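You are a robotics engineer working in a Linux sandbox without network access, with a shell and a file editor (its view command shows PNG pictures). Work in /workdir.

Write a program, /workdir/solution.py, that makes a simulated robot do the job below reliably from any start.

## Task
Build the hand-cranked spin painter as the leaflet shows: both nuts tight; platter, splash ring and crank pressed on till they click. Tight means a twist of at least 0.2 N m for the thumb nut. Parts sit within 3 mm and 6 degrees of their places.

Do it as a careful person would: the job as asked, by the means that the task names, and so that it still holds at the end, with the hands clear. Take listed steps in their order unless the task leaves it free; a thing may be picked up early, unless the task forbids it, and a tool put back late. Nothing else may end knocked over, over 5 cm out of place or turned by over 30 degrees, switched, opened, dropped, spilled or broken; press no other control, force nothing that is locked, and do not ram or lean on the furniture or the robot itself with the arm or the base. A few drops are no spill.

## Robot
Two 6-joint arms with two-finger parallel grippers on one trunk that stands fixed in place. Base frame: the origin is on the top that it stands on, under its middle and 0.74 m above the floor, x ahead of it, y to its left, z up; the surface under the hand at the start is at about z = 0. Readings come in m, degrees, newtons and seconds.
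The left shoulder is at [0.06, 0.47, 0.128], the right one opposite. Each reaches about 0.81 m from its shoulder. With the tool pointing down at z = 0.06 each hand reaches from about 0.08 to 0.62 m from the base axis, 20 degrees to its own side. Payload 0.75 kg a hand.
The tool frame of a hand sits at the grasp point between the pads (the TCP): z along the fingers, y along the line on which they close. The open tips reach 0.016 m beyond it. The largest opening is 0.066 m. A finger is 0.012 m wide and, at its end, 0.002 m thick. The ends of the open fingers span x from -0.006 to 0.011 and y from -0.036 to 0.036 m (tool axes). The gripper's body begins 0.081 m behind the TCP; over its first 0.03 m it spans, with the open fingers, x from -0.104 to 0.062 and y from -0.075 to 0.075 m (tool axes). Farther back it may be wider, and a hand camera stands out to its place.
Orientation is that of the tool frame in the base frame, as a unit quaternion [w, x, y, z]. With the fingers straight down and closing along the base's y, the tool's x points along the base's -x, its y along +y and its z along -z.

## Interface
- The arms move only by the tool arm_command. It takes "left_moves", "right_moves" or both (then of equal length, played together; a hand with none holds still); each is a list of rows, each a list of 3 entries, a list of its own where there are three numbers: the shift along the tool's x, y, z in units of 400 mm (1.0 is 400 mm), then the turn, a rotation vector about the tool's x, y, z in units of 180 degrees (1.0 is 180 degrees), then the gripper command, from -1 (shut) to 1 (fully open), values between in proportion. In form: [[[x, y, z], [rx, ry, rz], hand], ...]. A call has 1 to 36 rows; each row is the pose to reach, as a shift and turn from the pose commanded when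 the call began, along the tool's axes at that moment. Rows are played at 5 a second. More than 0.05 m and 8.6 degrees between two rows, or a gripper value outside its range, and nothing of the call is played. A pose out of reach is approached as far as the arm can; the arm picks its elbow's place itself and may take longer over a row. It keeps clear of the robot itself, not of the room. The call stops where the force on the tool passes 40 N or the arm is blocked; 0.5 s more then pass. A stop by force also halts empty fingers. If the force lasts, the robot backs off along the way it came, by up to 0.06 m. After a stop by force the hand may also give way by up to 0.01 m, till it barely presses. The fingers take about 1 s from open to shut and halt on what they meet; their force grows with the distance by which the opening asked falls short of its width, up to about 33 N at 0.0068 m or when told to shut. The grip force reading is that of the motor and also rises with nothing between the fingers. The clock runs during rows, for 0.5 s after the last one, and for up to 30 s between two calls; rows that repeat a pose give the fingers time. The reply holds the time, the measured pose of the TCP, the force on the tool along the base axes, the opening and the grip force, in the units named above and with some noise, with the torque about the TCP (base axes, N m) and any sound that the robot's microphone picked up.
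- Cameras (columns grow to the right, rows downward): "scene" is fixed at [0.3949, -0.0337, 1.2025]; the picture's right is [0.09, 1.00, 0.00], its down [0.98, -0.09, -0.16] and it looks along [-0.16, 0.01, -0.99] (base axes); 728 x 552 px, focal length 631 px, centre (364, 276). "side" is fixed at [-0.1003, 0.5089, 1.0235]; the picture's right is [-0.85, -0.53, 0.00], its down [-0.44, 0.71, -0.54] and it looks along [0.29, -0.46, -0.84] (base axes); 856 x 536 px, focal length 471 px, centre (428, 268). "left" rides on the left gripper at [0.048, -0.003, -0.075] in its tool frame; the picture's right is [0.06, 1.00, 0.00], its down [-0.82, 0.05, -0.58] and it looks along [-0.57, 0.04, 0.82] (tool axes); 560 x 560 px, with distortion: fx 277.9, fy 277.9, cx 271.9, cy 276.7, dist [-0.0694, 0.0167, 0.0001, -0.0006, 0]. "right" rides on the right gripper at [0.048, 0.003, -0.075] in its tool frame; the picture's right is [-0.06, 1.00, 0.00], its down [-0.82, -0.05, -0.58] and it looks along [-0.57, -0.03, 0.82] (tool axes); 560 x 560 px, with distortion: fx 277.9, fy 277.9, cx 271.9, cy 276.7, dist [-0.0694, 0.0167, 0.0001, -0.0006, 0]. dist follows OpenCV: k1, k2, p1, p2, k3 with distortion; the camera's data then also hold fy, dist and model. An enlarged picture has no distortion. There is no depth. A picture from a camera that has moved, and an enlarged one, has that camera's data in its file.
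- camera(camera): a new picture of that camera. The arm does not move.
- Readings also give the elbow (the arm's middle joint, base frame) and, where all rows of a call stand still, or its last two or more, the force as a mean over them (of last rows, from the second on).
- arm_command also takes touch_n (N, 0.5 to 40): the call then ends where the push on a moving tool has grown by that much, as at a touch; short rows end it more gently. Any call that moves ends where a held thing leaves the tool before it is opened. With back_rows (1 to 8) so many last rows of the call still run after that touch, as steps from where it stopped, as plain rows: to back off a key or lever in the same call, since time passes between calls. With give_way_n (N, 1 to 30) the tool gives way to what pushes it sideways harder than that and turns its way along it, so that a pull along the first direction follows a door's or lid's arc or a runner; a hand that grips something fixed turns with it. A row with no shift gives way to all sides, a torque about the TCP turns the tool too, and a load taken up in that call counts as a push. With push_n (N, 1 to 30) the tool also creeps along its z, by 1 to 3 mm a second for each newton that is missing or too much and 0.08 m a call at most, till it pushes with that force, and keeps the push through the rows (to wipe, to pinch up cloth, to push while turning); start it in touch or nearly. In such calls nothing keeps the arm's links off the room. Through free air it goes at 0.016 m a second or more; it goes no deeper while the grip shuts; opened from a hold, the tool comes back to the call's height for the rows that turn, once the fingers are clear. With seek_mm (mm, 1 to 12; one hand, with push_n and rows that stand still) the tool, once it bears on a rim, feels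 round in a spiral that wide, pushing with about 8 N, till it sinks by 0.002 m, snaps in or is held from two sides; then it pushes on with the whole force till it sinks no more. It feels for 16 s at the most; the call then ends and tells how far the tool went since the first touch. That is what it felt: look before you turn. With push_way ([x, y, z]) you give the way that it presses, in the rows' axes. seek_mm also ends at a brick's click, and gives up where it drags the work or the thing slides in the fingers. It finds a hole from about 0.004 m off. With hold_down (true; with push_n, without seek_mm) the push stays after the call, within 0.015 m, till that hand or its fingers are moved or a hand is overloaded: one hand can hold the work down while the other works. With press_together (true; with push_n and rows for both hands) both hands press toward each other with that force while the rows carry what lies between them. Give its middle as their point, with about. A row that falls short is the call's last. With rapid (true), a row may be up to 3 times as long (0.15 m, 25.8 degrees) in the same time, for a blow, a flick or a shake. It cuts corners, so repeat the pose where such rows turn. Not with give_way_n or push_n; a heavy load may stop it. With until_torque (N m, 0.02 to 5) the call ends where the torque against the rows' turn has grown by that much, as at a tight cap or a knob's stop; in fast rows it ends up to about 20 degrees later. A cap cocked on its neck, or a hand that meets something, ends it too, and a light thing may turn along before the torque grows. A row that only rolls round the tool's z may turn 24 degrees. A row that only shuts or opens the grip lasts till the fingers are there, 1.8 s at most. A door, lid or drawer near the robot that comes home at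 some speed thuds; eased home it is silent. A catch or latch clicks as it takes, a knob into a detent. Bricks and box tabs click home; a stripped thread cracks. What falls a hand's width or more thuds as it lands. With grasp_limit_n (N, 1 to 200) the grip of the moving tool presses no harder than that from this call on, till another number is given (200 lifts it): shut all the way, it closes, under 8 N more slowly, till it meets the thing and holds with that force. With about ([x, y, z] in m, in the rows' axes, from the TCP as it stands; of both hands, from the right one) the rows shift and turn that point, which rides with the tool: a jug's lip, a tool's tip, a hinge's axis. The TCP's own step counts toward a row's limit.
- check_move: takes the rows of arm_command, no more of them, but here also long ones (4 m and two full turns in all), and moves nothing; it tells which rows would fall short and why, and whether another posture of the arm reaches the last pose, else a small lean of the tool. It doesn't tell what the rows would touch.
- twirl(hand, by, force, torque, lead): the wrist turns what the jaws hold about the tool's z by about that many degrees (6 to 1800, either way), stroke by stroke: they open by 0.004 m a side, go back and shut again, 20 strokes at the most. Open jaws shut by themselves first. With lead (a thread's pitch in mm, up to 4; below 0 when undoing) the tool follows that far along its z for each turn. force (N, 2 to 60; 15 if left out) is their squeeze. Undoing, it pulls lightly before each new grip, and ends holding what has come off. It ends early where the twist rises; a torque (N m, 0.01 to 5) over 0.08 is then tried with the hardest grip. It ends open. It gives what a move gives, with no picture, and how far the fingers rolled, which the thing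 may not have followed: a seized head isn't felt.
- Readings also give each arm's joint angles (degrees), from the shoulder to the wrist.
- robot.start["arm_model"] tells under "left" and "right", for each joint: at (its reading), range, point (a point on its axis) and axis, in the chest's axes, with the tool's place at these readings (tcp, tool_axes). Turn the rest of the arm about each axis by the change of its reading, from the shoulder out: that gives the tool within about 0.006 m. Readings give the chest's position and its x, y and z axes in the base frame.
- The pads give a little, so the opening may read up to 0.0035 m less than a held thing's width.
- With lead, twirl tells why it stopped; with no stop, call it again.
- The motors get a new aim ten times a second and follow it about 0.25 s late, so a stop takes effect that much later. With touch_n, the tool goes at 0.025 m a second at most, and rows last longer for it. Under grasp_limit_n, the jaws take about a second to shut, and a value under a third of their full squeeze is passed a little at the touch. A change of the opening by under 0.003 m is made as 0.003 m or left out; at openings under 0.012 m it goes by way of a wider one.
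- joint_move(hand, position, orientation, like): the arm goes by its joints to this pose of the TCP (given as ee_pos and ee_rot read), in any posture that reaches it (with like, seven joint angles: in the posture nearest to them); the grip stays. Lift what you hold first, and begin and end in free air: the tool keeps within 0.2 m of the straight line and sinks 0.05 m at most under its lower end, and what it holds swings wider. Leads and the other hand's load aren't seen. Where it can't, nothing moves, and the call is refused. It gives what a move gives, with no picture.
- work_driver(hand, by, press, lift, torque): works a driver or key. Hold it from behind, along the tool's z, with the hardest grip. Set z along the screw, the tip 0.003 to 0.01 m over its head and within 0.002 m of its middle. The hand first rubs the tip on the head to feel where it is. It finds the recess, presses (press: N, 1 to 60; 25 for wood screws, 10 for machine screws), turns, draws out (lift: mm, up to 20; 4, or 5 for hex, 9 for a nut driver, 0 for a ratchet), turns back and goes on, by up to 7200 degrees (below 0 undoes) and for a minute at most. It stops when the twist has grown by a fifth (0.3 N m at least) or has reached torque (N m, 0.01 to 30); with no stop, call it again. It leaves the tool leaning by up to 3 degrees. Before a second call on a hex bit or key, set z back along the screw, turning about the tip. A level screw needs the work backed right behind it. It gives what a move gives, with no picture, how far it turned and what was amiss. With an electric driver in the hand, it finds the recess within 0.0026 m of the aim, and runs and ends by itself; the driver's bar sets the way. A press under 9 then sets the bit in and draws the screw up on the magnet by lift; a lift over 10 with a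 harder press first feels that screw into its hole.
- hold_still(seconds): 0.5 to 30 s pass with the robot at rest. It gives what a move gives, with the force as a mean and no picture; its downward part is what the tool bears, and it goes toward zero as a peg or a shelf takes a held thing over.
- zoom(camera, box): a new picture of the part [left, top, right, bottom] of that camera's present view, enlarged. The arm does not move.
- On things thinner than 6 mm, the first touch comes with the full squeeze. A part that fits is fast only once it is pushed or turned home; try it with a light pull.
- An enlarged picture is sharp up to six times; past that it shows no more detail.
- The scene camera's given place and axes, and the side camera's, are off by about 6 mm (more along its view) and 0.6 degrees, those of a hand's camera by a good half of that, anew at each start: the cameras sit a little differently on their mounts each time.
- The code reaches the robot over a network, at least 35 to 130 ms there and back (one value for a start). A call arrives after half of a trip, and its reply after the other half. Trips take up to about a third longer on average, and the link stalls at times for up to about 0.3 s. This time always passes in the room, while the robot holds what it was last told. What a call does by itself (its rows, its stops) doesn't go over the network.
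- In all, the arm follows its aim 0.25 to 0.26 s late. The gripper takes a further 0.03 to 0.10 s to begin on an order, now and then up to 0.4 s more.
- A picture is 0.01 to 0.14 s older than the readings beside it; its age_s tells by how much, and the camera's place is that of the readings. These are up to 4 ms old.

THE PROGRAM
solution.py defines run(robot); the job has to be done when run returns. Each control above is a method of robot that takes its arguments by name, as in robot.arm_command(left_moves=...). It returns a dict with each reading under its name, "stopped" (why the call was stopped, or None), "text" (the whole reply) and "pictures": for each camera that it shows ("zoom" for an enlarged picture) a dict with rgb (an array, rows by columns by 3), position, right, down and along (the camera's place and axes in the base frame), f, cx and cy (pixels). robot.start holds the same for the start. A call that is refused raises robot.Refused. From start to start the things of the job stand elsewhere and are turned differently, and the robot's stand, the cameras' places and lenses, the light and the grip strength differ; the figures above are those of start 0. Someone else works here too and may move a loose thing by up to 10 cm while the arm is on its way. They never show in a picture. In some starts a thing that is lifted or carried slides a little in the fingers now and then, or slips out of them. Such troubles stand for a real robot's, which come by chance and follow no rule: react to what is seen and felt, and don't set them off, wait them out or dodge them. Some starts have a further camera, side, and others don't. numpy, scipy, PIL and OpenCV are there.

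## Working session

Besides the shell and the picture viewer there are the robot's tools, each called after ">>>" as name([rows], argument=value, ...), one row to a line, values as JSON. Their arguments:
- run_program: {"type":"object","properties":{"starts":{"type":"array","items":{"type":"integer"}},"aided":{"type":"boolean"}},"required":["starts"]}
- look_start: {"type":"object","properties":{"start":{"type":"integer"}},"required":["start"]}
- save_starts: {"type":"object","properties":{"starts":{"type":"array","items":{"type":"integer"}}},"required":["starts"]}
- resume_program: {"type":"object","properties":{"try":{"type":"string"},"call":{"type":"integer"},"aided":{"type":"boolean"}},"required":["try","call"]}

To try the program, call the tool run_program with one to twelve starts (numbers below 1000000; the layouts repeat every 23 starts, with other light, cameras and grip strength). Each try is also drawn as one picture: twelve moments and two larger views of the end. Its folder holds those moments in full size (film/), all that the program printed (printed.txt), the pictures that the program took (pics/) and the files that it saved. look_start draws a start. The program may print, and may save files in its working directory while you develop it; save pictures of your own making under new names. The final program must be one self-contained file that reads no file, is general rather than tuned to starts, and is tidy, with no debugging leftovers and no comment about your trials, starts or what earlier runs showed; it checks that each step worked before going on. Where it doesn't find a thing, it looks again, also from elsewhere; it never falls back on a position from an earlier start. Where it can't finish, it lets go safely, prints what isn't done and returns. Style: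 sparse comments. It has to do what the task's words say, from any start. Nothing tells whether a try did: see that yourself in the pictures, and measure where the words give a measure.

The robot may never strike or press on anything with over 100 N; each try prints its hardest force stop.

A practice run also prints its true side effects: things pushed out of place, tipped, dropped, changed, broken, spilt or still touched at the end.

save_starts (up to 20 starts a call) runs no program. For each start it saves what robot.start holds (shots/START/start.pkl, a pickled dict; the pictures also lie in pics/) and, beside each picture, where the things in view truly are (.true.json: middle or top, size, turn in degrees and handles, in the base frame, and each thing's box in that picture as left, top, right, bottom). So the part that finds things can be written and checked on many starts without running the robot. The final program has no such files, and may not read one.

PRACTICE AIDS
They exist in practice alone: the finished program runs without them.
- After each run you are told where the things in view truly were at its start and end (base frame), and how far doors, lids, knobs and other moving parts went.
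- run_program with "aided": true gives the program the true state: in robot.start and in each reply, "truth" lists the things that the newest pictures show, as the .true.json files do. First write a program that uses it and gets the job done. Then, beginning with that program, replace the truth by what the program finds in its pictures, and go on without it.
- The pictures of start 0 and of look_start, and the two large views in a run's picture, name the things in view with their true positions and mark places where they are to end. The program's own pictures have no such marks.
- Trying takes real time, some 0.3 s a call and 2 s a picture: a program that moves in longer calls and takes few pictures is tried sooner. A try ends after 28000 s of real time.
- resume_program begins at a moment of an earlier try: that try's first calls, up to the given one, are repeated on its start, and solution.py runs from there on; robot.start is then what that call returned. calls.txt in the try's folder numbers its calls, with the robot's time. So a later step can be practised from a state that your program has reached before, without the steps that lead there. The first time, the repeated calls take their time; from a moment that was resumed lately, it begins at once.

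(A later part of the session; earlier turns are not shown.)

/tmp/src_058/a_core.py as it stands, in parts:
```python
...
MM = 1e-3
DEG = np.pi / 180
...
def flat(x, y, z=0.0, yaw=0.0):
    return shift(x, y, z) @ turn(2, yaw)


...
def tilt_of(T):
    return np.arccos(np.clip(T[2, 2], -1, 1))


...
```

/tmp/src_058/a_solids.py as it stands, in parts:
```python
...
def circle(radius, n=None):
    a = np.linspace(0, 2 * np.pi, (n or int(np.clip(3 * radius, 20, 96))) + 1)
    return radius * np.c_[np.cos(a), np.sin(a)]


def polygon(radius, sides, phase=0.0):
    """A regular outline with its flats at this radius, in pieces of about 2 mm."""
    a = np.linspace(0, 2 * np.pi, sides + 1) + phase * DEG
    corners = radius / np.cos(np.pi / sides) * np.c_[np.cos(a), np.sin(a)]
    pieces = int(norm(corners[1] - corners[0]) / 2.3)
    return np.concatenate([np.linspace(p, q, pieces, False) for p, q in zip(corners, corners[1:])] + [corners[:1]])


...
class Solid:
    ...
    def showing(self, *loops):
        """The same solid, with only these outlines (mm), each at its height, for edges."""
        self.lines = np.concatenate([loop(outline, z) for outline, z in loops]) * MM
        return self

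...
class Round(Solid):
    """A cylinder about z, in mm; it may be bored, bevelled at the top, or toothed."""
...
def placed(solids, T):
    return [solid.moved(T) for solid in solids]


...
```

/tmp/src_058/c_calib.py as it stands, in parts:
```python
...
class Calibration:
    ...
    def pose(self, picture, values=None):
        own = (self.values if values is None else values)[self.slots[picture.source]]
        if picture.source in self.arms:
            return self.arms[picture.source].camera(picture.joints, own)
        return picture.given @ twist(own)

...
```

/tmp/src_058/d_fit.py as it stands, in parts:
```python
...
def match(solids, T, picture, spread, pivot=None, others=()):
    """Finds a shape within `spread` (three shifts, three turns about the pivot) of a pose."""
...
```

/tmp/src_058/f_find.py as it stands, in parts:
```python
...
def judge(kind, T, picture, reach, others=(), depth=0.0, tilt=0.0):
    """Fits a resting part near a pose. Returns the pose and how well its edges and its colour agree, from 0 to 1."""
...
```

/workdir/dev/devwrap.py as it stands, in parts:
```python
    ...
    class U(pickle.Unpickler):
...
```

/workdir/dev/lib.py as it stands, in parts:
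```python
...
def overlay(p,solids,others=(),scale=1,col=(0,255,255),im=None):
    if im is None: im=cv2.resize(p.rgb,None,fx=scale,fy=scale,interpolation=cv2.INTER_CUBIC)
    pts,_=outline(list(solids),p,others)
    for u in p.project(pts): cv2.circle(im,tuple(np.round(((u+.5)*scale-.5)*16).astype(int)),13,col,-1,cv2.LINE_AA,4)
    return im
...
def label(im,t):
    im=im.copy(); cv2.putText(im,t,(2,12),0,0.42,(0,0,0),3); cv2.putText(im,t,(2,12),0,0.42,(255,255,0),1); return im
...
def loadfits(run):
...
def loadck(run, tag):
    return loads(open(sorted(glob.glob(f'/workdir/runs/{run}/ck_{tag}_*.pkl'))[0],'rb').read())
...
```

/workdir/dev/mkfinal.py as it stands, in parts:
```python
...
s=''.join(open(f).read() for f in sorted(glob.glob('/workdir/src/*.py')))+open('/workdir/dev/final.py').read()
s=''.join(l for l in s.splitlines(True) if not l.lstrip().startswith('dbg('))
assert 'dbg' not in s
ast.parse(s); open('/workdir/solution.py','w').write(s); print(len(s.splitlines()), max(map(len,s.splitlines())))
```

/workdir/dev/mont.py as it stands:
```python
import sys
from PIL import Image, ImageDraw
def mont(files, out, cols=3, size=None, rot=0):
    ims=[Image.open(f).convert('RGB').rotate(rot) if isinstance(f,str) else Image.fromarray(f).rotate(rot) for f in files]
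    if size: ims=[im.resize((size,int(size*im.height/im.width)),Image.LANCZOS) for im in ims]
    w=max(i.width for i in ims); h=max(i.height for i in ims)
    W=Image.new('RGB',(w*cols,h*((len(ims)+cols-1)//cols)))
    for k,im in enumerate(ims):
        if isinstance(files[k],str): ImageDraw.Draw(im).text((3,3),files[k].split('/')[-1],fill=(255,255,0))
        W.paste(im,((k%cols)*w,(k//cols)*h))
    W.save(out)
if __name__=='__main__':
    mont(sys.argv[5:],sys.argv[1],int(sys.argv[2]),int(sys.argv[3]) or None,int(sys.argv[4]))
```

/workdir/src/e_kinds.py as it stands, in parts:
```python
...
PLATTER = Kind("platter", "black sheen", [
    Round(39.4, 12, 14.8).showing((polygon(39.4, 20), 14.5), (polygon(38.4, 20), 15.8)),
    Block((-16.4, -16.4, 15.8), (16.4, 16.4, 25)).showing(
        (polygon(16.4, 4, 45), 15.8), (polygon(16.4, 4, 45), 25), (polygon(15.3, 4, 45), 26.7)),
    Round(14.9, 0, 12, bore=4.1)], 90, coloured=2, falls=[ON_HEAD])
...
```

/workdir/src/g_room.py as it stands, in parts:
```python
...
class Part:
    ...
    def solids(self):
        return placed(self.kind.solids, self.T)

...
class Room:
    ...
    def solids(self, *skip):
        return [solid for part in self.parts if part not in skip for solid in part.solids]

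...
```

```bash
cd /workdir/dev; grep -v " fit " ../runs/060_start62/dbg.txt | grep -v "approach\|lower\|find_work\| check " | cut -c1-200
```

```text
 818 ==== seat 14 platter real 0 clock 0
 833 plan platter [182.1 -203.1 27.2 | 175.1 tilt 170.7] relay [170.0 105.0 25.0 | 60.0 tilt 180.0] right 2.2 1.8 0.4 [ 76.  -2. 135. -25.  46.  82.] [79. 45. 57.  0. 69.  1.]
 837 inspect platter [152.4 -229.3 104.6 | -77.9 tilt 101.6] 0.64 0.69 perched False
 837 TROUBLE the platter lies otherwise than it had seemed 
 855 plan platter [152.4 -229.3 104.6 | 174.8 tilt 101.6] relay [125.0 -90.0 -0.0 | 30.0 tilt 0.0] left 24.4 17.1 7.3 [-77.  38.  76. -72.  16.  82.] [-69.  44.  69. -44.  69. -82.]
 859 inspect platter [146.5 -371.1 44.6 | 50.9 tilt 144.8] 0.22 0.73 perched False
 859 TROUBLE the platter was not where it had been seen 
 876 plan platter [182.0 -202.7 27.1 | 176.1 tilt 170.6] relay [170.0 105.0 25.0 | -75.0 tilt 180.0] right 2.5 1.4 1.1 [ 76.   5. 125. -17.  59. -31.] [ 75.  49.  51.  10.  77. 116.]
 879 inspect platter [182.6 -205.4 35.3 | 59.6 tilt 167.4] 0.56 0.98 perched True
 879 TROUBLE the platter lies otherwise than it had seemed 
 897 plan platter [182.6 -205.4 35.3 | 150.6 tilt 167.4] relay [170.0 105.0 32.9 | -0.0 tilt 70.0] right 36.8 8.1 17.6 [ 88.  15. 121. -35.  76. -26.] [  68.   32.  103.  110.   33. -117.]
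 900 inspect platter [180.7 -203.4 36.4 | 175.8 tilt 165.7] 0.63 1.00 perched False
 900 TROUBLE the platter lies otherwise than it had seemed 
 918 plan platter [180.7 -203.4 36.4 | 175.8 tilt 165.7] relay [170.0 105.0 25.0 | -165.0 tilt 180.0] right 1.3 0.2 1.1 [ 67.  -2. 129.  -4.  53.  72.] [  82.   50.   48.   -8.   79. -114.]
 921 inspect platter [179.3 -202.9 34.9 | 120.0 tilt 154.6] 0.56 0.96 perched True
 921 TROUBLE the platter lies otherwise than it had seemed 
 939 plan platter [179.3 -202.9 34.9 | -144.4 tilt 154.6] relay [170.0 105.0 25.0 | 60.0 tilt 180.0] right 1.7 1.2 0.4 [ 76.  -3. 133. -19.  49. -81.] [ 77.  46.  55.   6.  71. -32.]
 942 inspect platter [183.9 -204.5 35.4 | -134.5 tilt 170.7] 0.56 0.96 perched True
 942 TROUBLE the platter lies otherwise than it had seemed 
 960 plan platter [183.9 -204.5 35.4 | -134.5 tilt 170.7] relay [170.0 105.0 32.9 | -45.0 tilt 70.0] right 35.2 7.4 16.6 [ 85.  17. 116. -29.  79. -39.] [  61.   44.   78.   72.   63. -115.]
 962 inspect platter [182.1 -202.6 36.4 | -134.0 tilt 169.9] 0.62 1.00 perched False
 962 TROUBLE the platter lies otherwise than it had seemed 
 980 plan platter [182.1 -202.6 36.4 | -134.0 tilt 169.9] relay [245.0 135.0 32.9 | -135.0 tilt 70.0] right 40.9 13.3 16.5 [ 91.  -8. 159. -97.  39. -55.] [ 82.  39.  87. -90.  33. 109.]
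 983 inspect platter [181.1 -204.4 36.2 | -136.9 tilt 160.6] 0.54 0.98 perched False
 983 TROUBLE the platter was not where it had been seen 
1002 plan platter [186.0 -203.8 1.7 | -11.5 tilt 5.1] direct right 1.8 1.3 0.5 [ 74.  -0. 132. -19.  50.  96.] [ 48.  -9. 124.  -7.  59.  47.]
1005 sight (-0.35 -0.70 0.00 | 0.00 0.00 -1.33) 0.54
1008 inspect platter [185.5 -202.4 4.4 | -64.6 tilt 9.6] 0.39 0.96 perched True
1008 TROUBLE the platter was not where it had been seen 
1026 plan platter [182.1 -203.0 27.1 | 177.1 tilt 170.6] relay [170.0 105.0 25.0 | -15.0 tilt 180.0] right 2.9 2.4 0.4 [ 77.   3. 129. -22.  56. 122.] [80. 47. 54. -5. 72. 34.]
1029 inspect platter [179.9 -201.6 33.5 | -153.8 tilt 162.8] 0.44 0.96 perched True
1029 TROUBLE the platter lies otherwise than it had seemed 
1047 plan platter [179.9 -201.6 33.5 | -153.8 tilt 162.8] relay [170.0 105.0 25.0 | -180.0 tilt 180.0] right 2.5 0.5 2.0 [ 69.  -1. 130.  -8.  52.  92.] [  81.   45.   57.   -5.   71. -145.]
1050 inspect platter [179.7 -202.2 33.3 | -149.4 tilt 152.3] 0.51 0.96 perched True
1058 grasp width 0.0286 0.0298 33.1
1061 feel platter (2.55 0.02 3.07 | 2.84 -0.30 2.68) 0.30 width 0.0286
1061 TROUBLE the platter is not seen in the fingers 
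1063 feel platter (2.65 0.04 2.77 | 2.58 -0.11 1.82) 0.31 width 0.0286
1063    carry (-1.02 -2.15 -32.19 | 0.60 0.03 0.55)
1065 feel platter (2.36 -0.33 2.61 | 1.02 0.40 3.76) 0.27 width 0.0286
1065    carry (0.78 -0.73 0.47 | -0.09 -0.18 -0.37)
1091 plan platter [171.8 -198.5 0.0 | 0.0 tilt 0.0] direct right 1.3 0.9 0.5 [ 72.  -1. 132. -12.  48.  79.] [ 39.  -8. 123.  10.  61. -61.]
1094 sight (-0.00 0.20 0.00 | 0.00 0.00 -0.00) 0.68
1097 inspect platter [135.3 -230.2 89.5 | 153.4 tilt 121.1] 0.50 0.71 perched False
1097 TROUBLE the platter was not where it had been seen 
1097 GAVE UP
```

```bash
cd /workdir/dev; export PYTHONPATH=.:$PYTHONPATH; cat > o26.py <<'EOF'
from lib import *
fits=loadfits('060_start62'); ws=loadck('058_start62','14a')
pics={}
for f in fits:
    if 'recognise' in f['by'] or 'feel' in f['by']: pics.setdefault(f['picture'].call,(f['picture'],f['T'],f['others'],f['by'],f['spread'],f['pivot']))
T0=flat(0.1821,-0.2031,0.0272,175.1*DEG); 
first=[f for f in fits if 'recognise' in f['by']][0]['T']; print(pose(first))
disc=lambda *more: Round(39.4,12,14.8).showing((polygon(39.4,20),14.5),(polygon(38.4,20),15.8),*more)
variants={'old':[disc(),PLATTER.solids[1],PLATTER.solids[2]],
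 'low':[disc((polygon(38.4,20),12)),PLATTER.solids[1],PLATTER.solids[2]],
 'low+bore':[disc((polygon(38.4,20),12)),PLATTER.solids[1],Round(14.9,0,12,bore=4.1).showing((circle(4.1),0),(circle(14.9),12))],
 'low13+bore':[Round(39.4,13,14.8).showing((polygon(39.4,20),14.5),(polygon(38.4,20),15.8),(polygon(38.8,20),13)),PLATTER.solids[1],Round(14.9,0,13,bore=4.1).showing((circle(4.1),0),(circle(14.9),13))]}
ims=[]
for name,sol in variants.items():
    PLATTER.solids=sol; print(name); out=[]
    for c,(p,T,others,by,spread,pivot) in pics.items():
        if c in(859,): continue
        if 'feel' in by: U,s=match(sol,T,p,[5*MM,2*MM,5*MM,3*DEG,8*DEG,3*DEG],pivot)
        else: U,s,_=judge(PLATTER,first,p,8*MM,others,3*MM*(p.T[2,2]>-0.6))
        out.append('%d (%.0f %.0f %.0f t%.0f) %.2f'%(c,*U[:3,3]/MM,tilt_of(U)/DEG,s))
        if name=='low+bore' and c in(837,900,962,983,1050,1061):
            S=420/p.rgb.shape[1]; q=copy.copy(p); q.rgb=np.clip(p.rgb*1.5,0,255).astype(np.uint8); ims.append(label(overlay(q,placed(sol,U),others,S),str(c)))
    print('  ',' | '.join(out))
mont(ims,'/workdir/v/f.png',3)
EOF
python o26.py
```

```text
[182.1 -203.1 27.2 | 175.1 tilt 170.7]
old
   836 (182 -203 27 t170) 0.28 | 858 (182 -203 27 t171) 0.00 | 878 (183 -205 28 t171) 0.35 | 899 (182 -204 30 t169) 0.41 | 920 (182 -203 27 t170) 0.30 | 941 (184 -205 33 t173) 0.35 | 962 (182 -203 32 t171) 0.41 | 982 (182 -204 32 t169) 0.35 | 1007 (182 -203 28 t170) 0.25 | 1028 (181 -203 30 t169) 0.32 | 1049 (180 -203 33 t164) 0.39 | 1061 (181 -201 65 t160) 0.27 | 1063 (181 -201 86 t160) 0.28 | 1065 (180 -202 52 t161) 0.28 | 1096 (178 -207 32 t169) 0.33
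low
   836 (180 -203 31 t170) 0.41 | 858 (182 -203 27 t171) 0.00 | 878 (183 -205 32 t171) 0.34 | 899 (182 -203 33 t170) 0.59 | 920 (181 -203 33 t170) 0.47 | 941 (184 -204 33 t172) 0.37 | 962 (182 -203 33 t171) 0.57 | 982 (182 -203 28 t170) 0.19 | 1007 (181 -203 31 t170) 0.25 | 1028 (180 -202 31 t170) 0.39 | 1049 (180 -203 31 t170) 0.29 | 1061 (182 -201 62 t169) 0.38 | 1063 (178 -198 86 t152) 0.18 | 1065 (176 -200 53 t152) 0.28 | 1096 (179 -207 31 t170) 0.33
low+bore
   836 (181 -203 31 t171) 0.28 | 858 (182 -203 27 t171) 0.00 | 878 (183 -204 31 t171) 0.44 | 899 (182 -203 33 t171) 0.53 | 920 (181 -203 32 t170) 0.40 | 941 (185 -204 32 t175) 0.50 | 962 (182 -203 33 t171) 0.76 | 982 (182 -204 33 t169) 0.57 | 1007 (181 -203 31 t170) 0.28 | 1028 (181 -202 31 t170) 0.47 | 1049 (181 -203 31 t170) 0.31 | 1061 (180 -200 65 t161) 0.35 | 1063 (176 -198 89 t151) 0.31 | 1065 (175 -200 56 t152) 0.36 | 1096 (182 -208 28 t170) 0.22
low13+bore
   836 (182 -203 28 t170) 0.20 | 858 (182 -203 27 t171) 0.00 | 878 (183 -204 31 t171) 0.42 | 899 (182 -203 32 t171) 0.76 | 920 (181 -203 32 t169) 0.55 | 941 (183 -203 32 t171) 0.47 | 962 (182 -203 32 t171) 0.81 | 982 (182 -205 32 t168) 0.68 | 1007 (181 -203 31 t169) 0.44 | 1028 (181 -203 32 t170) 0.29 | 1049 (181 -203 31 t170) 0.47 | 1061 (180 -200 65 t160) 0.35 | 1063 (178 -199 88 t154) 0.32 | 1065 (175 -201 55 t152) 0.34 | 1096 (181 -208 28 t171) 0.27
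```

View /workdir/v/f.png

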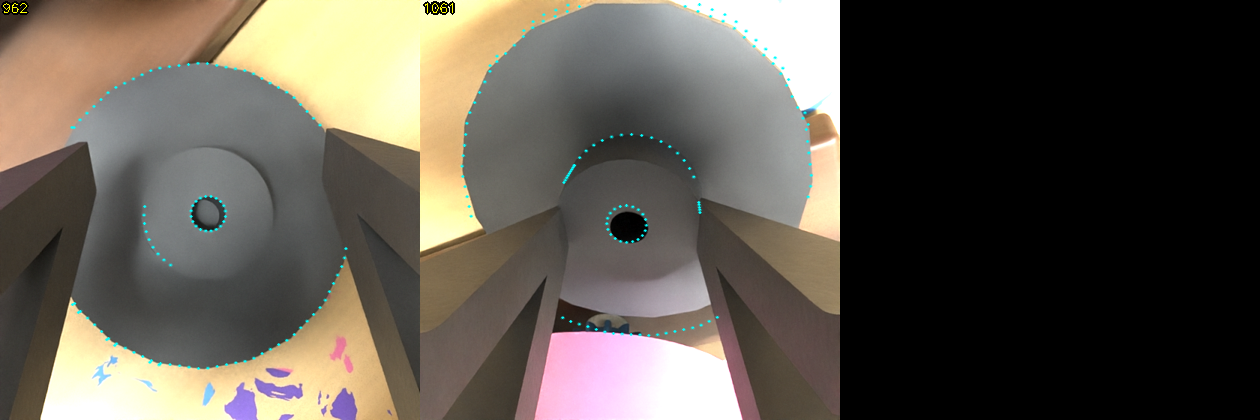

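```bash
cd /workdir/dev; export PYTHONPATH=.:$PYTHONPATH; ls; ls src; wc -l src/*.py; grep -n "PLATTER" src/e_kinds.py; cat mkfinal.py
```

```text
an.py
ba.py
base0.py
c1.py
calrun.py
col.pkl
d1.py
d2.py
d3.py
devwrap.py
dims.py
e1.py
e10.py
e11.py
e12.py
e2.py
e3.py
e4.py
e5.py
e6.py
e7.py
e8.py
e9.py
ed.py
f1.py
f2.py
final.py
fitk.py
fuzz.py
g1.py
g2.py
g3.pkl
g3.py
g4.py
h1.py
h2.py
inject.py
kin0.py
l1.py
l2.py
l3.py
last.py
lg.py
lib.py
m1.py
m2.py
main.py
maindrop.py
mainnoside.py
mainslip.py
mk.py
mkfinal.py
mont.py
names.py
o1.py
o10.py
o11.py
o12.py
o13.py
o14.py
o15.py
o16.py
o17.py
o18.py
o19.py
o2.py
o20.py
o21.py
o22.py
o23.py
o24.py
o25.py
o26.py
o3.py
o4.py
o5.py
o6.py
o7.py
o8.py
o9.py
p1.py
p2.py
p3.py
p4.py
p5.py
p6.py
p7.py
q1.py
q2.py
q3.py
q4.py
q5.py
q6.py
r1.py
r2.py
r3.py
s.sh
s1.py
s2.py
s3.py
s4.py
s5.py
s6.py
selfcol.py
selfcol2.py
sm.sh
stiff.py
t1.py
t2.py
t3.py
t4.py
t5.py
t6.py
tq.py
tune.py
u1.py
u2.py
u3.py
vf.py
w1.py
w2.py
w3.py
x1.py
x2.py
x3.py
x4.py
x5.py
x6.py
y1.py
y2.py
y3.py
y4.py
y5.py
y6.py
z1.py
z2.py
z3.py
z4.py
z5.py
zone.pkl
zone_22.pkl
zone_23.pkl
zone_33.pkl
zone_34.pkl
zone_all.pkl
import glob, re, ast
s=''.join(open(f).read() for f in sorted(glob.glob('/workdir/src/*.py')))+open('/workdir/dev/final.py').read()
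s=''.join(l for l in s.splitlines(True) if not l.lstrip().startswith('dbg('))
assert 'dbg' not in s
ast.parse(s); open('/workdir/solution.py','w').write(s); print(len(s.splitlines()), max(map(len,s.splitlines())))ls: cannot access 'src': No such file or directory
wc: 'src/*.py': No such file or directory
grep: src/e_kinds.py: No such file or directory
```

```bash
cd /workdir/dev; diff -ru /tmp/src_058 src | head -300
```

```text
diff: src: No such file or directory
```

```bash
cd /workdir; wc -l src/*.py; diff -ru /tmp/src_058 src | head -330
```

```text
   159 src/a_core.py
   167 src/a_solids.py
   266 src/b_arm.py
    97 src/c_calib.py
    98 src/d_fit.py
   147 src/e_kinds.py
   261 src/f_find.py
   279 src/g_room.py
   213 src/h_survey.py
   223 src/i_hands.py
   439 src/j_build.py
  2349 total
diff -ru /tmp/src_058/e_kinds.py src/e_kinds.py
--- /tmp/src_058/e_kinds.py	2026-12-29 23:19:49.380242805 +0000
+++ src/e_kinds.py	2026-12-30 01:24:00.318314324 +0000
@@ -63,7 +63,7 @@
     Round(39.4, 12, 14.8).showing((polygon(39.4, 20), 14.5), (polygon(38.4, 20), 15.8)),
     Block((-16.4, -16.4, 15.8), (16.4, 16.4, 25)).showing(
         (polygon(16.4, 4, 45), 15.8), (polygon(16.4, 4, 45), 25), (polygon(15.3, 4, 45), 26.7)),
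-    Round(8, 0, 12)], 90, coloured=2, falls=[(21, spin) for spin in (0, 22, 45, 68)])
+    Round(14.9, 0, 12, bore=4.1)], 90, coloured=2, falls=[ON_HEAD])
 CANVAS = Kind("small blank canvas", "cream", [Block((-24.9, -24.9, 0), (24.9, 24.9, 17.4))], 90, falls=[ON_RIM])
 RING = Kind("splash ring", "white", [
     Round(66.1, 0, 9.2, bore=46.2).showing((circle(66.1), 9.2), (circle(46.2), 6.2)),
@@ -102,17 +102,18 @@
 
 
 GRIPS = {
-    COLLAR: [Grip(20, 2.8, yaws=[0]), sideways(20, 4)],
+    COLLAR: [Grip(20, 2.8, yaws=[0]), Grip(20, 2.8, yaws=[0], narrow=True), sideways(20, 4)],
     SMALL_GEAR: [Grip(19.9, 15, yaws=[0, 15]), sideways(19.9, 20)],
     MEDIUM_GEAR: [Grip(20, 14, yaws=[0])],
     LARGE_GEAR: [Grip(24, 14, yaws=[0])],
-    SPACER: [Grip(22, 20, yaws=[0]), sideways(22, 17.5)],
+    SPACER: [Grip(22, 20, yaws=[0]), Grip(22, 20, yaws=[0], narrow=True), sideways(22, 17.5)],
     BRIDGE: [Grip(48, 1.5, pitch=40), Grip(48, 4, pitch=40, narrow=True)],
     WASHER: [Grip(24, -2.5, yaws=[0])],
     NUT: [Grip(26, 2.5, x=-3.5, yaws=[0], pitch=0), Grip(26, 3, yaws=[0]), Grip(26, 10.5, yaws=[0], rolls=[180]),
           sideways(26, 8)],
     TUB: [Grip(31.4, 5.5, yaws=[0], pitch=10), Grip(31.4, 5.5, yaws=[0], pitch=30, narrow=True)],
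-    PLATTER: [Grip(33.4, 17.5, yaws=[0]), Grip(33.4, 17.5, yaws=[0], rolls=[-17, 17], pitch=30, squares=True)],
+    PLATTER: [Grip(33.4, 17.5, yaws=[0]), Grip(33.4, 17.5, yaws=[0], rolls=[-17, 17], pitch=30, squares=True),
+              Grip(29.8, 8, yaws=range(0, 90, 15), rolls=[180])],
     CANVAS: [Grip(49.8, 5, yaws=[0], force=12)],
     RING: [Grip(3.2, 11, y=47.8, pitch=50)],
     CRANK: [Grip(24, 5), Grip(16, 22, x=38, yaws=[90, -90]), sideways(16, 22, 38), sideways(16, 22, 38, -1),
diff -ru /tmp/src_058/g_room.py src/g_room.py
--- /tmp/src_058/g_room.py	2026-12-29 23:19:49.380288765 +0000
+++ src/g_room.py	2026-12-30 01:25:46.387337037 +0000
@@ -258,7 +258,7 @@
     """A carry that leaves a fallen part on its side, and so that a hand can then set it upright; or None."""
     best, rest = None, inv(flat(*part.T[:2, 3], 0.0, yaw_of(part.T))) @ part.T
     if part.T[2, 2] < -0.9 and part.kind.falls:
-        rest = part.kind.falls[0]
+        rest = PLATTER.toppled(70, 0) if part.kind is PLATTER else part.kind.falls[0]
     for spot in free_spots(room, arms, part):
         for T in spun(shift(*spot), 45 * DEG) @ rest:
             first = plan_carry(room, arms, part, part.T, spun(T, part.kind.period), None, bound)
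@@ -268,3 +268,12 @@
                 best = first._replace(cost=first.cost + second.cost)
                 bound = best.cost - 0.5
     return best
+
+
+def plan_shift(room, arms, part, goals, seat):
+    """A carry that takes an upturned part, just as it is, to a spot with room for turning it; or None."""
+    for spot in free_spots(room, arms, part):
+        first = plan_carry(room, arms, part, part.T, spun(shift(*spot) @ part.kind.toppled(*ON_HEAD), 0))
+        if first and plan_turn(room, arms, Part(part.kind, first.goal), goals, seat, 80):
+            return first
+    return None
diff -ru /tmp/src_058/h_survey.py src/h_survey.py
--- /tmp/src_058/h_survey.py	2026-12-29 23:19:49.380313285 +0000
+++ src/h_survey.py	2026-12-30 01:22:38.678184250 +0000
@@ -189,7 +189,7 @@
                     continue
             kept.append((part, outline))
         self.room.parts = [part for part, _ in kept]
-        self.room.spread += [part.T[1, 3] for part in self.room.parts if part.score > SURE]
+        self.room.spread += [part.T[1, 3] for part in self.room.parts if part.score > LIKELY]
 
     def outlooks(self):
         """Pictures of the table from ever more places."""
diff -ru /tmp/src_058/i_hands.py src/i_hands.py
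--- /tmp/src_058/i_hands.py	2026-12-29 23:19:49.380439395 +0000
+++ src/i_hands.py	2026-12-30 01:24:00.319183774 +0000
@@ -187,6 +187,9 @@
         arm.play([arm.aim] * 2, arm.opening(self.grip.opening))
         part.T, self.held = T, None
         self.room.parts.append(part)
+        if part.kind is PLATTER and T[2, 2] < 0.5:  # Stood on its rim, it sinks onto its hub as the fingers draw back.
+            part.T = flat(*T[:2, 3] - 18 * MM * T[:2, 2])
+            arm.glide((arm.tool() @ shift(z=-50 * MM) @ PINCH)[:3, 3], PINCH)
         self.lift(rise)
 
     def set_down(self, goal, tool):
diff -ru /tmp/src_058/j_build.py src/j_build.py
--- /tmp/src_058/j_build.py	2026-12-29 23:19:49.380333805 +0000
+++ src/j_build.py	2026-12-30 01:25:46.393820052 +0000
@@ -343,6 +343,8 @@
             bound = 80 if best is None else best.cost
             fallen = [part for part in loose if not upright(part.T)]
             best = next(filter(None, (plan_turn(room, arms, part, goals, seat, bound) for part in fallen)), best)
+        if best is None and loose and loose[0].T[2, 2] < -0.9:
+            best = plan_shift(room, arms, loose[0], goals, seat)
         if best is None and loose:
             self.examine(loose[0])
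         if best is None:
```

```bash
cd /workdir; cat src/e_kinds.py; cat dev/final.py; cat dev/o26.py
```

```text
# ---------------------------------------------------------------- the kit

SMALL, MEDIUM, LARGE, POST = -58.8, -13.5, 66.8, 145.0
ON_FACE, ON_RIM, ON_HEAD = (0, 0), (90, 0), (180, 0)


def lying(height, slope=0.0, side=1):
    return shift(z=height * MM) @ turn(1, slope * DEG) @ turn(0, side * np.pi / 2)


class Kind:
    """A sort of part: z up from its underside, x along it. It looks alike every `period` degrees.

    `rests` are the poses in which it is laid out, `falls` those (tilt, spin) in which it may end on the table.
    """

    def __init__(self, name, paints, solids, period=0, rests=(), coloured=None, falls=()):
        self.name, self.paints, self.solids, self.period = name, paints.split(), solids, period * DEG
        self.coloured = solids[:coloured]
        points = hull(self.coloured)
        self.coloured_hull = points[ConvexHull(points).vertices]
        self.rests = list(rests) or [np.eye(4)]
        self.hull = hull(solids)
        self.height, self.radius = self.hull[:, 2].max(), norm(self.hull[:, :2]).max()
        self.falls = [self.toppled(*fall) for fall in falls]
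        self.surface = np.concatenate([solid.surface() for solid in solids])
        self.middle = self.surface.mean(0)

    def toppled(self, tilt, spin):
        T = turn(1, tilt * DEG) @ turn(2, spin * DEG)
        return shift(z=-apply(T, self.hull)[:, 2].min()) @ T

    def perched(self, T):
        """Whether a part at this pose must be lying on something other than the table or its own rest."""
        return not any(abs(T[2, 3] - rest[2, 3]) < 3 * MM and abs(tilt_of(T) - tilt_of(rest)) < 6 * DEG
                       for rest in self.rests + self.falls)


def gear(count, *steps):
    heights = [10] + [top for _, top in steps]
    return [Round(1.25 * count + 2.3, 0, 10, count=count)] + [
        Round(radius, low, top, bevel=1) for (radius, top), low in zip(steps, heights)]


BASE = Kind("base", "brown", [Block((-165, -62.3, 0), (165, 62.3, 16.5))]
            + [Round(3, 18, 47, bevel=1, x=x) for x in (SMALL, MEDIUM, LARGE)]
            + [Round(4, 18, 76, bevel=1, x=x) for x in (-POST, POST)], 360, coloured=1)
COLLAR = Kind("axle collar", "white", [Round(10, 0, 8, bore=3.35)], falls=[ON_RIM])
SMALL_GEAR = Kind("small gear", "blue", gear(12, (9.95, 26), (5.9, 50), (4, 60)), 30, falls=[(105, 0)])
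MEDIUM_GEAR = Kind("medium gear", "red", gear(24, (10, 26)), 15)
LARGE_GEAR = Kind("large gear", "yellow", gear(40, (12, 26), (7, 40), (4, 52)), 9)
SPACER = Kind("long spacer", "black", [Round(11, 0, 35, bore=4.45)], falls=[ON_RIM])
BRIDGE = Kind("bridge plate", "white", [Block((-163, -24, 0), (163, 24, 8), [(-POST, 4.7), (POST, 4.7), (LARGE, 7.7)]),
                                        Round(12, 8, 17, bore=6.6, x=SMALL)], 360, [shift(z=12 * MM), np.eye(4)], 1)
WASHER = Kind("washer", "white", [Round(12, 0, 2, bore=4.35)], 0, [shift(z=13 * MM)], falls=[ON_FACE])
NUT = Kind("thumb nut", "brass bronze", [
    Round(13.1, 4.3, 13.3).showing((polygon(13, 12, 15), 4.3), (polygon(13, 12, 15), 13.3), (circle(4.3), 13.3)),
    Round(8, 0, 4.3).showing((circle(8), 0.3), (circle(4.3), 0.3))], 30, coloured=1, falls=[ON_RIM, ON_HEAD])
TUB = Kind("splash tub", "pink", [Round(62, 0, 56, bore=58.85), Round(58.85, 0, 4, bore=15), Round(15.7, 4, 11, bore=12.55)])
PLATTER = Kind("platter", "black sheen", [
    Round(39.4, 12, 14.8).showing((polygon(39.4, 20), 14.5), (polygon(38.4, 20), 15.8)),
    Block((-16.4, -16.4, 15.8), (16.4, 16.4, 25)).showing(
        (polygon(16.4, 4, 45), 15.8), (polygon(16.4, 4, 45), 25), (polygon(15.3, 4, 45), 26.7)),
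    Round(14.9, 0, 12, bore=4.1)], 90, coloured=2, falls=[ON_HEAD])
CANVAS = Kind("small blank canvas", "cream", [Block((-24.9, -24.9, 0), (24.9, 24.9, 17.4))], 90, falls=[ON_RIM])
RING = Kind("splash ring", "white", [
    Round(66.1, 0, 9.2, bore=46.2).showing((circle(66.1), 9.2), (circle(46.2), 6.2)),
    Round(49.4, 9.2, 22.4, bore=46.2).showing((circle(49.4), 22.4), (circle(46.2), 22.4))])
CRANK = Kind("crank", "green", [Round(12, 0, 14, bore=4.15), Block((10, -6.3, 0), (45.8, 6.3, 7)),
                                Round(8, 7, 33.4, bevel=1.8, x=38)], 360,
             [lying(12, 6), lying(12, 6, -1), np.eye(4)], 2)
WASHER_REST = Kind("washer rest", "brown", [Block((-45, -16, 0), (45, 16, 5))]
                   + [Block((x - 5, -16, 5), (x + 5, 16, 13)) for x in (-26, 26)], 180)
BRIDGE_REST = Kind("bridge rest", "brown", [Block((-94, -8, 0), (94, 8, 4))]
                   + [Block((x - 6, -22, 0), (x + 6, 22, 12)) for x in (-100, 100)], 180)
LEAFLET = placed([Block((0, -210, 0), (0.5, 210, 305))], turn(1, 30 * DEG))


class Grip:
    """Where the fingertips pinch a part (mm), and the part's width there.

    With a roll they come from its side. With `squares`, closing them turns the part's faces onto the pads.
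    A `narrow` grip opens them barely wider than the part, for a cramped place.
    """

    def __init__(self, width, z, x=0.0, y=0.0, yaws=(0, 180), force=200, rolls=(0,), pitch=60, squares=False, narrow=False):
        self.width, self.force, self.opening = width * MM, force, min((width + (5 if narrow else 12)) * MM, Arm.OPEN)
        self.height, self.squares, self.narrow = z * MM, squares, narrow
        self.tools = [shift(x * MM, y * MM, z * MM) @ turn(0, roll * DEG) @ turn(2, yaw * DEG)
                      @ tool_pose((4 * MM * np.sin(lean), 0, 5 * MM * abs(np.sin(lean))), 0, lean) @ inv(PINCH)
                      for roll in rolls for yaw in yaws for lean in np.arange(-pitch, pitch + 1, 10) * DEG]

    def fits(self, width):
        return max(self.width - 4.5 * MM, 0.8 * MM) < width < self.width + 3 * MM


def sideways(width, z, x=0.0, up=1):
    """A grip across a round part that lies on its side."""
    return Grip(width, z, x=x, y=-4 * up, yaws=[90, -90], rolls=[-90 * up], pitch=20)


GRIPS = {
    COLLAR: [Grip(20, 2.8, yaws=[0]), Grip(20, 2.8, yaws=[0], narrow=True), sideways(20, 4)],
    SMALL_GEAR: [Grip(19.9, 15, yaws=[0, 15]), sideways(19.9, 20)],
    MEDIUM_GEAR: [Grip(20, 14, yaws=[0])],
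    LARGE_GEAR: [Grip(24, 14, yaws=[0])],
    SPACER: [Grip(22, 20, yaws=[0]), Grip(22, 20, yaws=[0], narrow=True), sideways(22, 17.5)],
    BRIDGE: [Grip(48, 1.5, pitch=40), Grip(48, 4, pitch=40, narrow=True)],
    WASHER: [Grip(24, -2.5, yaws=[0])],
    NUT: [Grip(26, 2.5, x=-3.5, yaws=[0], pitch=0), Grip(26, 3, yaws=[0]), Grip(26, 10.5, yaws=[0], rolls=[180]),
          sideways(26, 8)],
    TUB: [Grip(31.4, 5.5, yaws=[0], pitch=10), Grip(31.4, 5.5, yaws=[0], pitch=30, narrow=True)],
    PLATTER: [Grip(33.4, 17.5, yaws=[0]), Grip(33.4, 17.5, yaws=[0], rolls=[-17, 17], pitch=30, squares=True),
              Grip(29.8, 8, yaws=range(0, 90, 15), rolls=[180])],
    CANVAS: [Grip(49.8, 5, yaws=[0], force=12)],
    RING: [Grip(3.2, 11, y=47.8, pitch=50)],
    CRANK: [Grip(24, 5), Grip(16, 22, x=38, yaws=[90, -90]), sideways(16, 22, 38), sideways(16, 22, 38, -1),
            *(Grip(14, 7, y=-5 * up, rolls=np.array([-90, -75, -105]) * up, pitch=40, squares=True) for up in (1, -1))],
}


class Seat:
    """A part's place on the base (mm): where it ends, at what height it meets its host, and how far off it may be then.

    `lean` is how far the hand may lean there, in degrees.
    """

    def __init__(self, kind, x, z, mouth, host=BASE, play=1.1, lean=62, yaw=0, period=None):
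        self.kind, self.host, self.depth, self.play, self.lean = kind, host, (mouth - z) * MM, play * MM, lean * DEG
        self.at, self.period = flat(x * MM, 0, z * MM, yaw * DEG), period * DEG if period else kind.period


SEATS = [*(Seat(COLLAR, x, 18, 47) for x in (SMALL, MEDIUM, LARGE)),
         Seat(SMALL_GEAR, SMALL, 26, 47), Seat(MEDIUM_GEAR, MEDIUM, 26, 47), Seat(LARGE_GEAR, LARGE, 26, 47),
         *(Seat(SPACER, x, 18, 76) for x in (-POST, POST)),
         Seat(BRIDGE, 0, 53, 77),
         *(Seat(WASHER, x, 61, 76) for x in (-POST, POST)),
         *(Seat(NUT, x, 63, 76, lean=5) for x in (-POST, POST)),
         Seat(TUB, SMALL, 61, 70, BRIDGE, play=0.65), Seat(PLATTER, SMALL, 75.7, 86, SMALL_GEAR, lean=15),
         Seat(CANVAS, SMALL, 91, 102.5, PLATTER), Seat(RING, SMALL, 111, 117, TUB, lean=15, yaw=90, period=180),
         Seat(CRANK, LARGE, 66, 78, LARGE_GEAR, lean=15)]
KIT = collections.Counter([BASE, *(seat.kind for seat in SEATS)])
STACKS = {WASHER: WASHER_REST, BRIDGE: BRIDGE_REST}
TWO_FACED = COLLAR, SPACER, WASHER, CANVAS
MESHES = {MEDIUM_GEAR: SMALL_GEAR, LARGE_GEAR: MEDIUM_GEAR}


def run(robot):
    workshop, todo = Workshop(robot), list(SEATS)
    try:
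        workshop.prepare()
        while todo:
            workshop.persist(todo[0])
            todo.pop(0)
    except (*TROUBLES, robot.Refused) as trouble:
        print(f"Stopped, as {trouble}. Not fitted: {', '.join(seat.kind.name for seat in todo)}.")
    workshop.withdraw()
from lib import *
fits=loadfits('060_start62'); ws=loadck('058_start62','14a')
pics={}
for f in fits:
    if 'recognise' in f['by'] or 'feel' in f['by']: pics.setdefault(f['picture'].call,(f['picture'],f['T'],f['others'],f['by'],f['spread'],f['pivot']))
T0=flat(0.1821,-0.2031,0.0272,175.1*DEG); 
first=[f for f in fits if 'recognise' in f['by']][0]['T']; print(pose(first))
disc=lambda *more: Round(39.4,12,14.8).showing((polygon(39.4,20),14.5),(polygon(38.4,20),15.8),*more)
variants={'old':[disc(),PLATTER.solids[1],PLATTER.solids[2]],
 'low':[disc((polygon(38.4,20),12)),PLATTER.solids[1],PLATTER.solids[2]],
 'low+bore':[disc((polygon(38.4,20),12)),PLATTER.solids[1],Round(14.9,0,12,bore=4.1).showing((circle(4.1),0),(circle(14.9),12))],
 'low13+bore':[Round(39.4,13,14.8).showing((polygon(39.4,20),14.5),(polygon(38.4,20),15.8),(polygon(38.8,20),13)),PLATTER.solids[1],Round(14.9,0,13,bore=4.1).showing((circle(4.1),0),(circle(14.9),13))]}
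ims=[]
for name,sol in variants.items():
    PLATTER.solids=sol; print(name); out=[]
    for c,(p,T,others,by,spread,pivot) in pics.items():
        if c in(859,): continue
        if 'feel' in by: U,s=match(sol,T,p,[5*MM,2*MM,5*MM,3*DEG,8*DEG,3*DEG],pivot)
        else: U,s,_=judge(PLATTER,first,p,8*MM,others,3*MM*(p.T[2,2]>-0.6))
        out.append('%d (%.0f %.0f %.0f t%.0f) %.2f'%(c,*U[:3,3]/MM,tilt_of(U)/DEG,s))
        if name=='low+bore' and c in(837,900,962,983,1050,1061):
            S=420/p.rgb.shape[1]; q=copy.copy(p); q.rgb=np.clip(p.rgb*1.5,0,255).astype(np.uint8); ims.append(label(overlay(q,placed(sol,U),others,S),str(c)))
    print('  ',' | '.join(out))
mont(ims,'/workdir/v/f.png',3)
```

```bash
cd /workdir/dev; export PYTHONPATH=.:$PYTHONPATH; python mkfinal.py; python names.py; awk 'length>128' ../solution.py; python -c "
import importlib.util,time
t=time.time(); s=importlib.util.spec_from_file_location('s','/workdir/solution.py'); m=importlib.util.module_from_spec(s); s.loader.exec_module(m); print('ok',time.time()-t)"; grep -n "open(\|pickle\|imwrite\|dbg\|truth" ../solution.py; cp ../solution.py /tmp/final_061.py; cp -r ../src /tmp/src_061; nproc
```

```text
2340 128
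undefined set()
attrs set()
unused {'run'}
ok 0.7344005107879639
2
```

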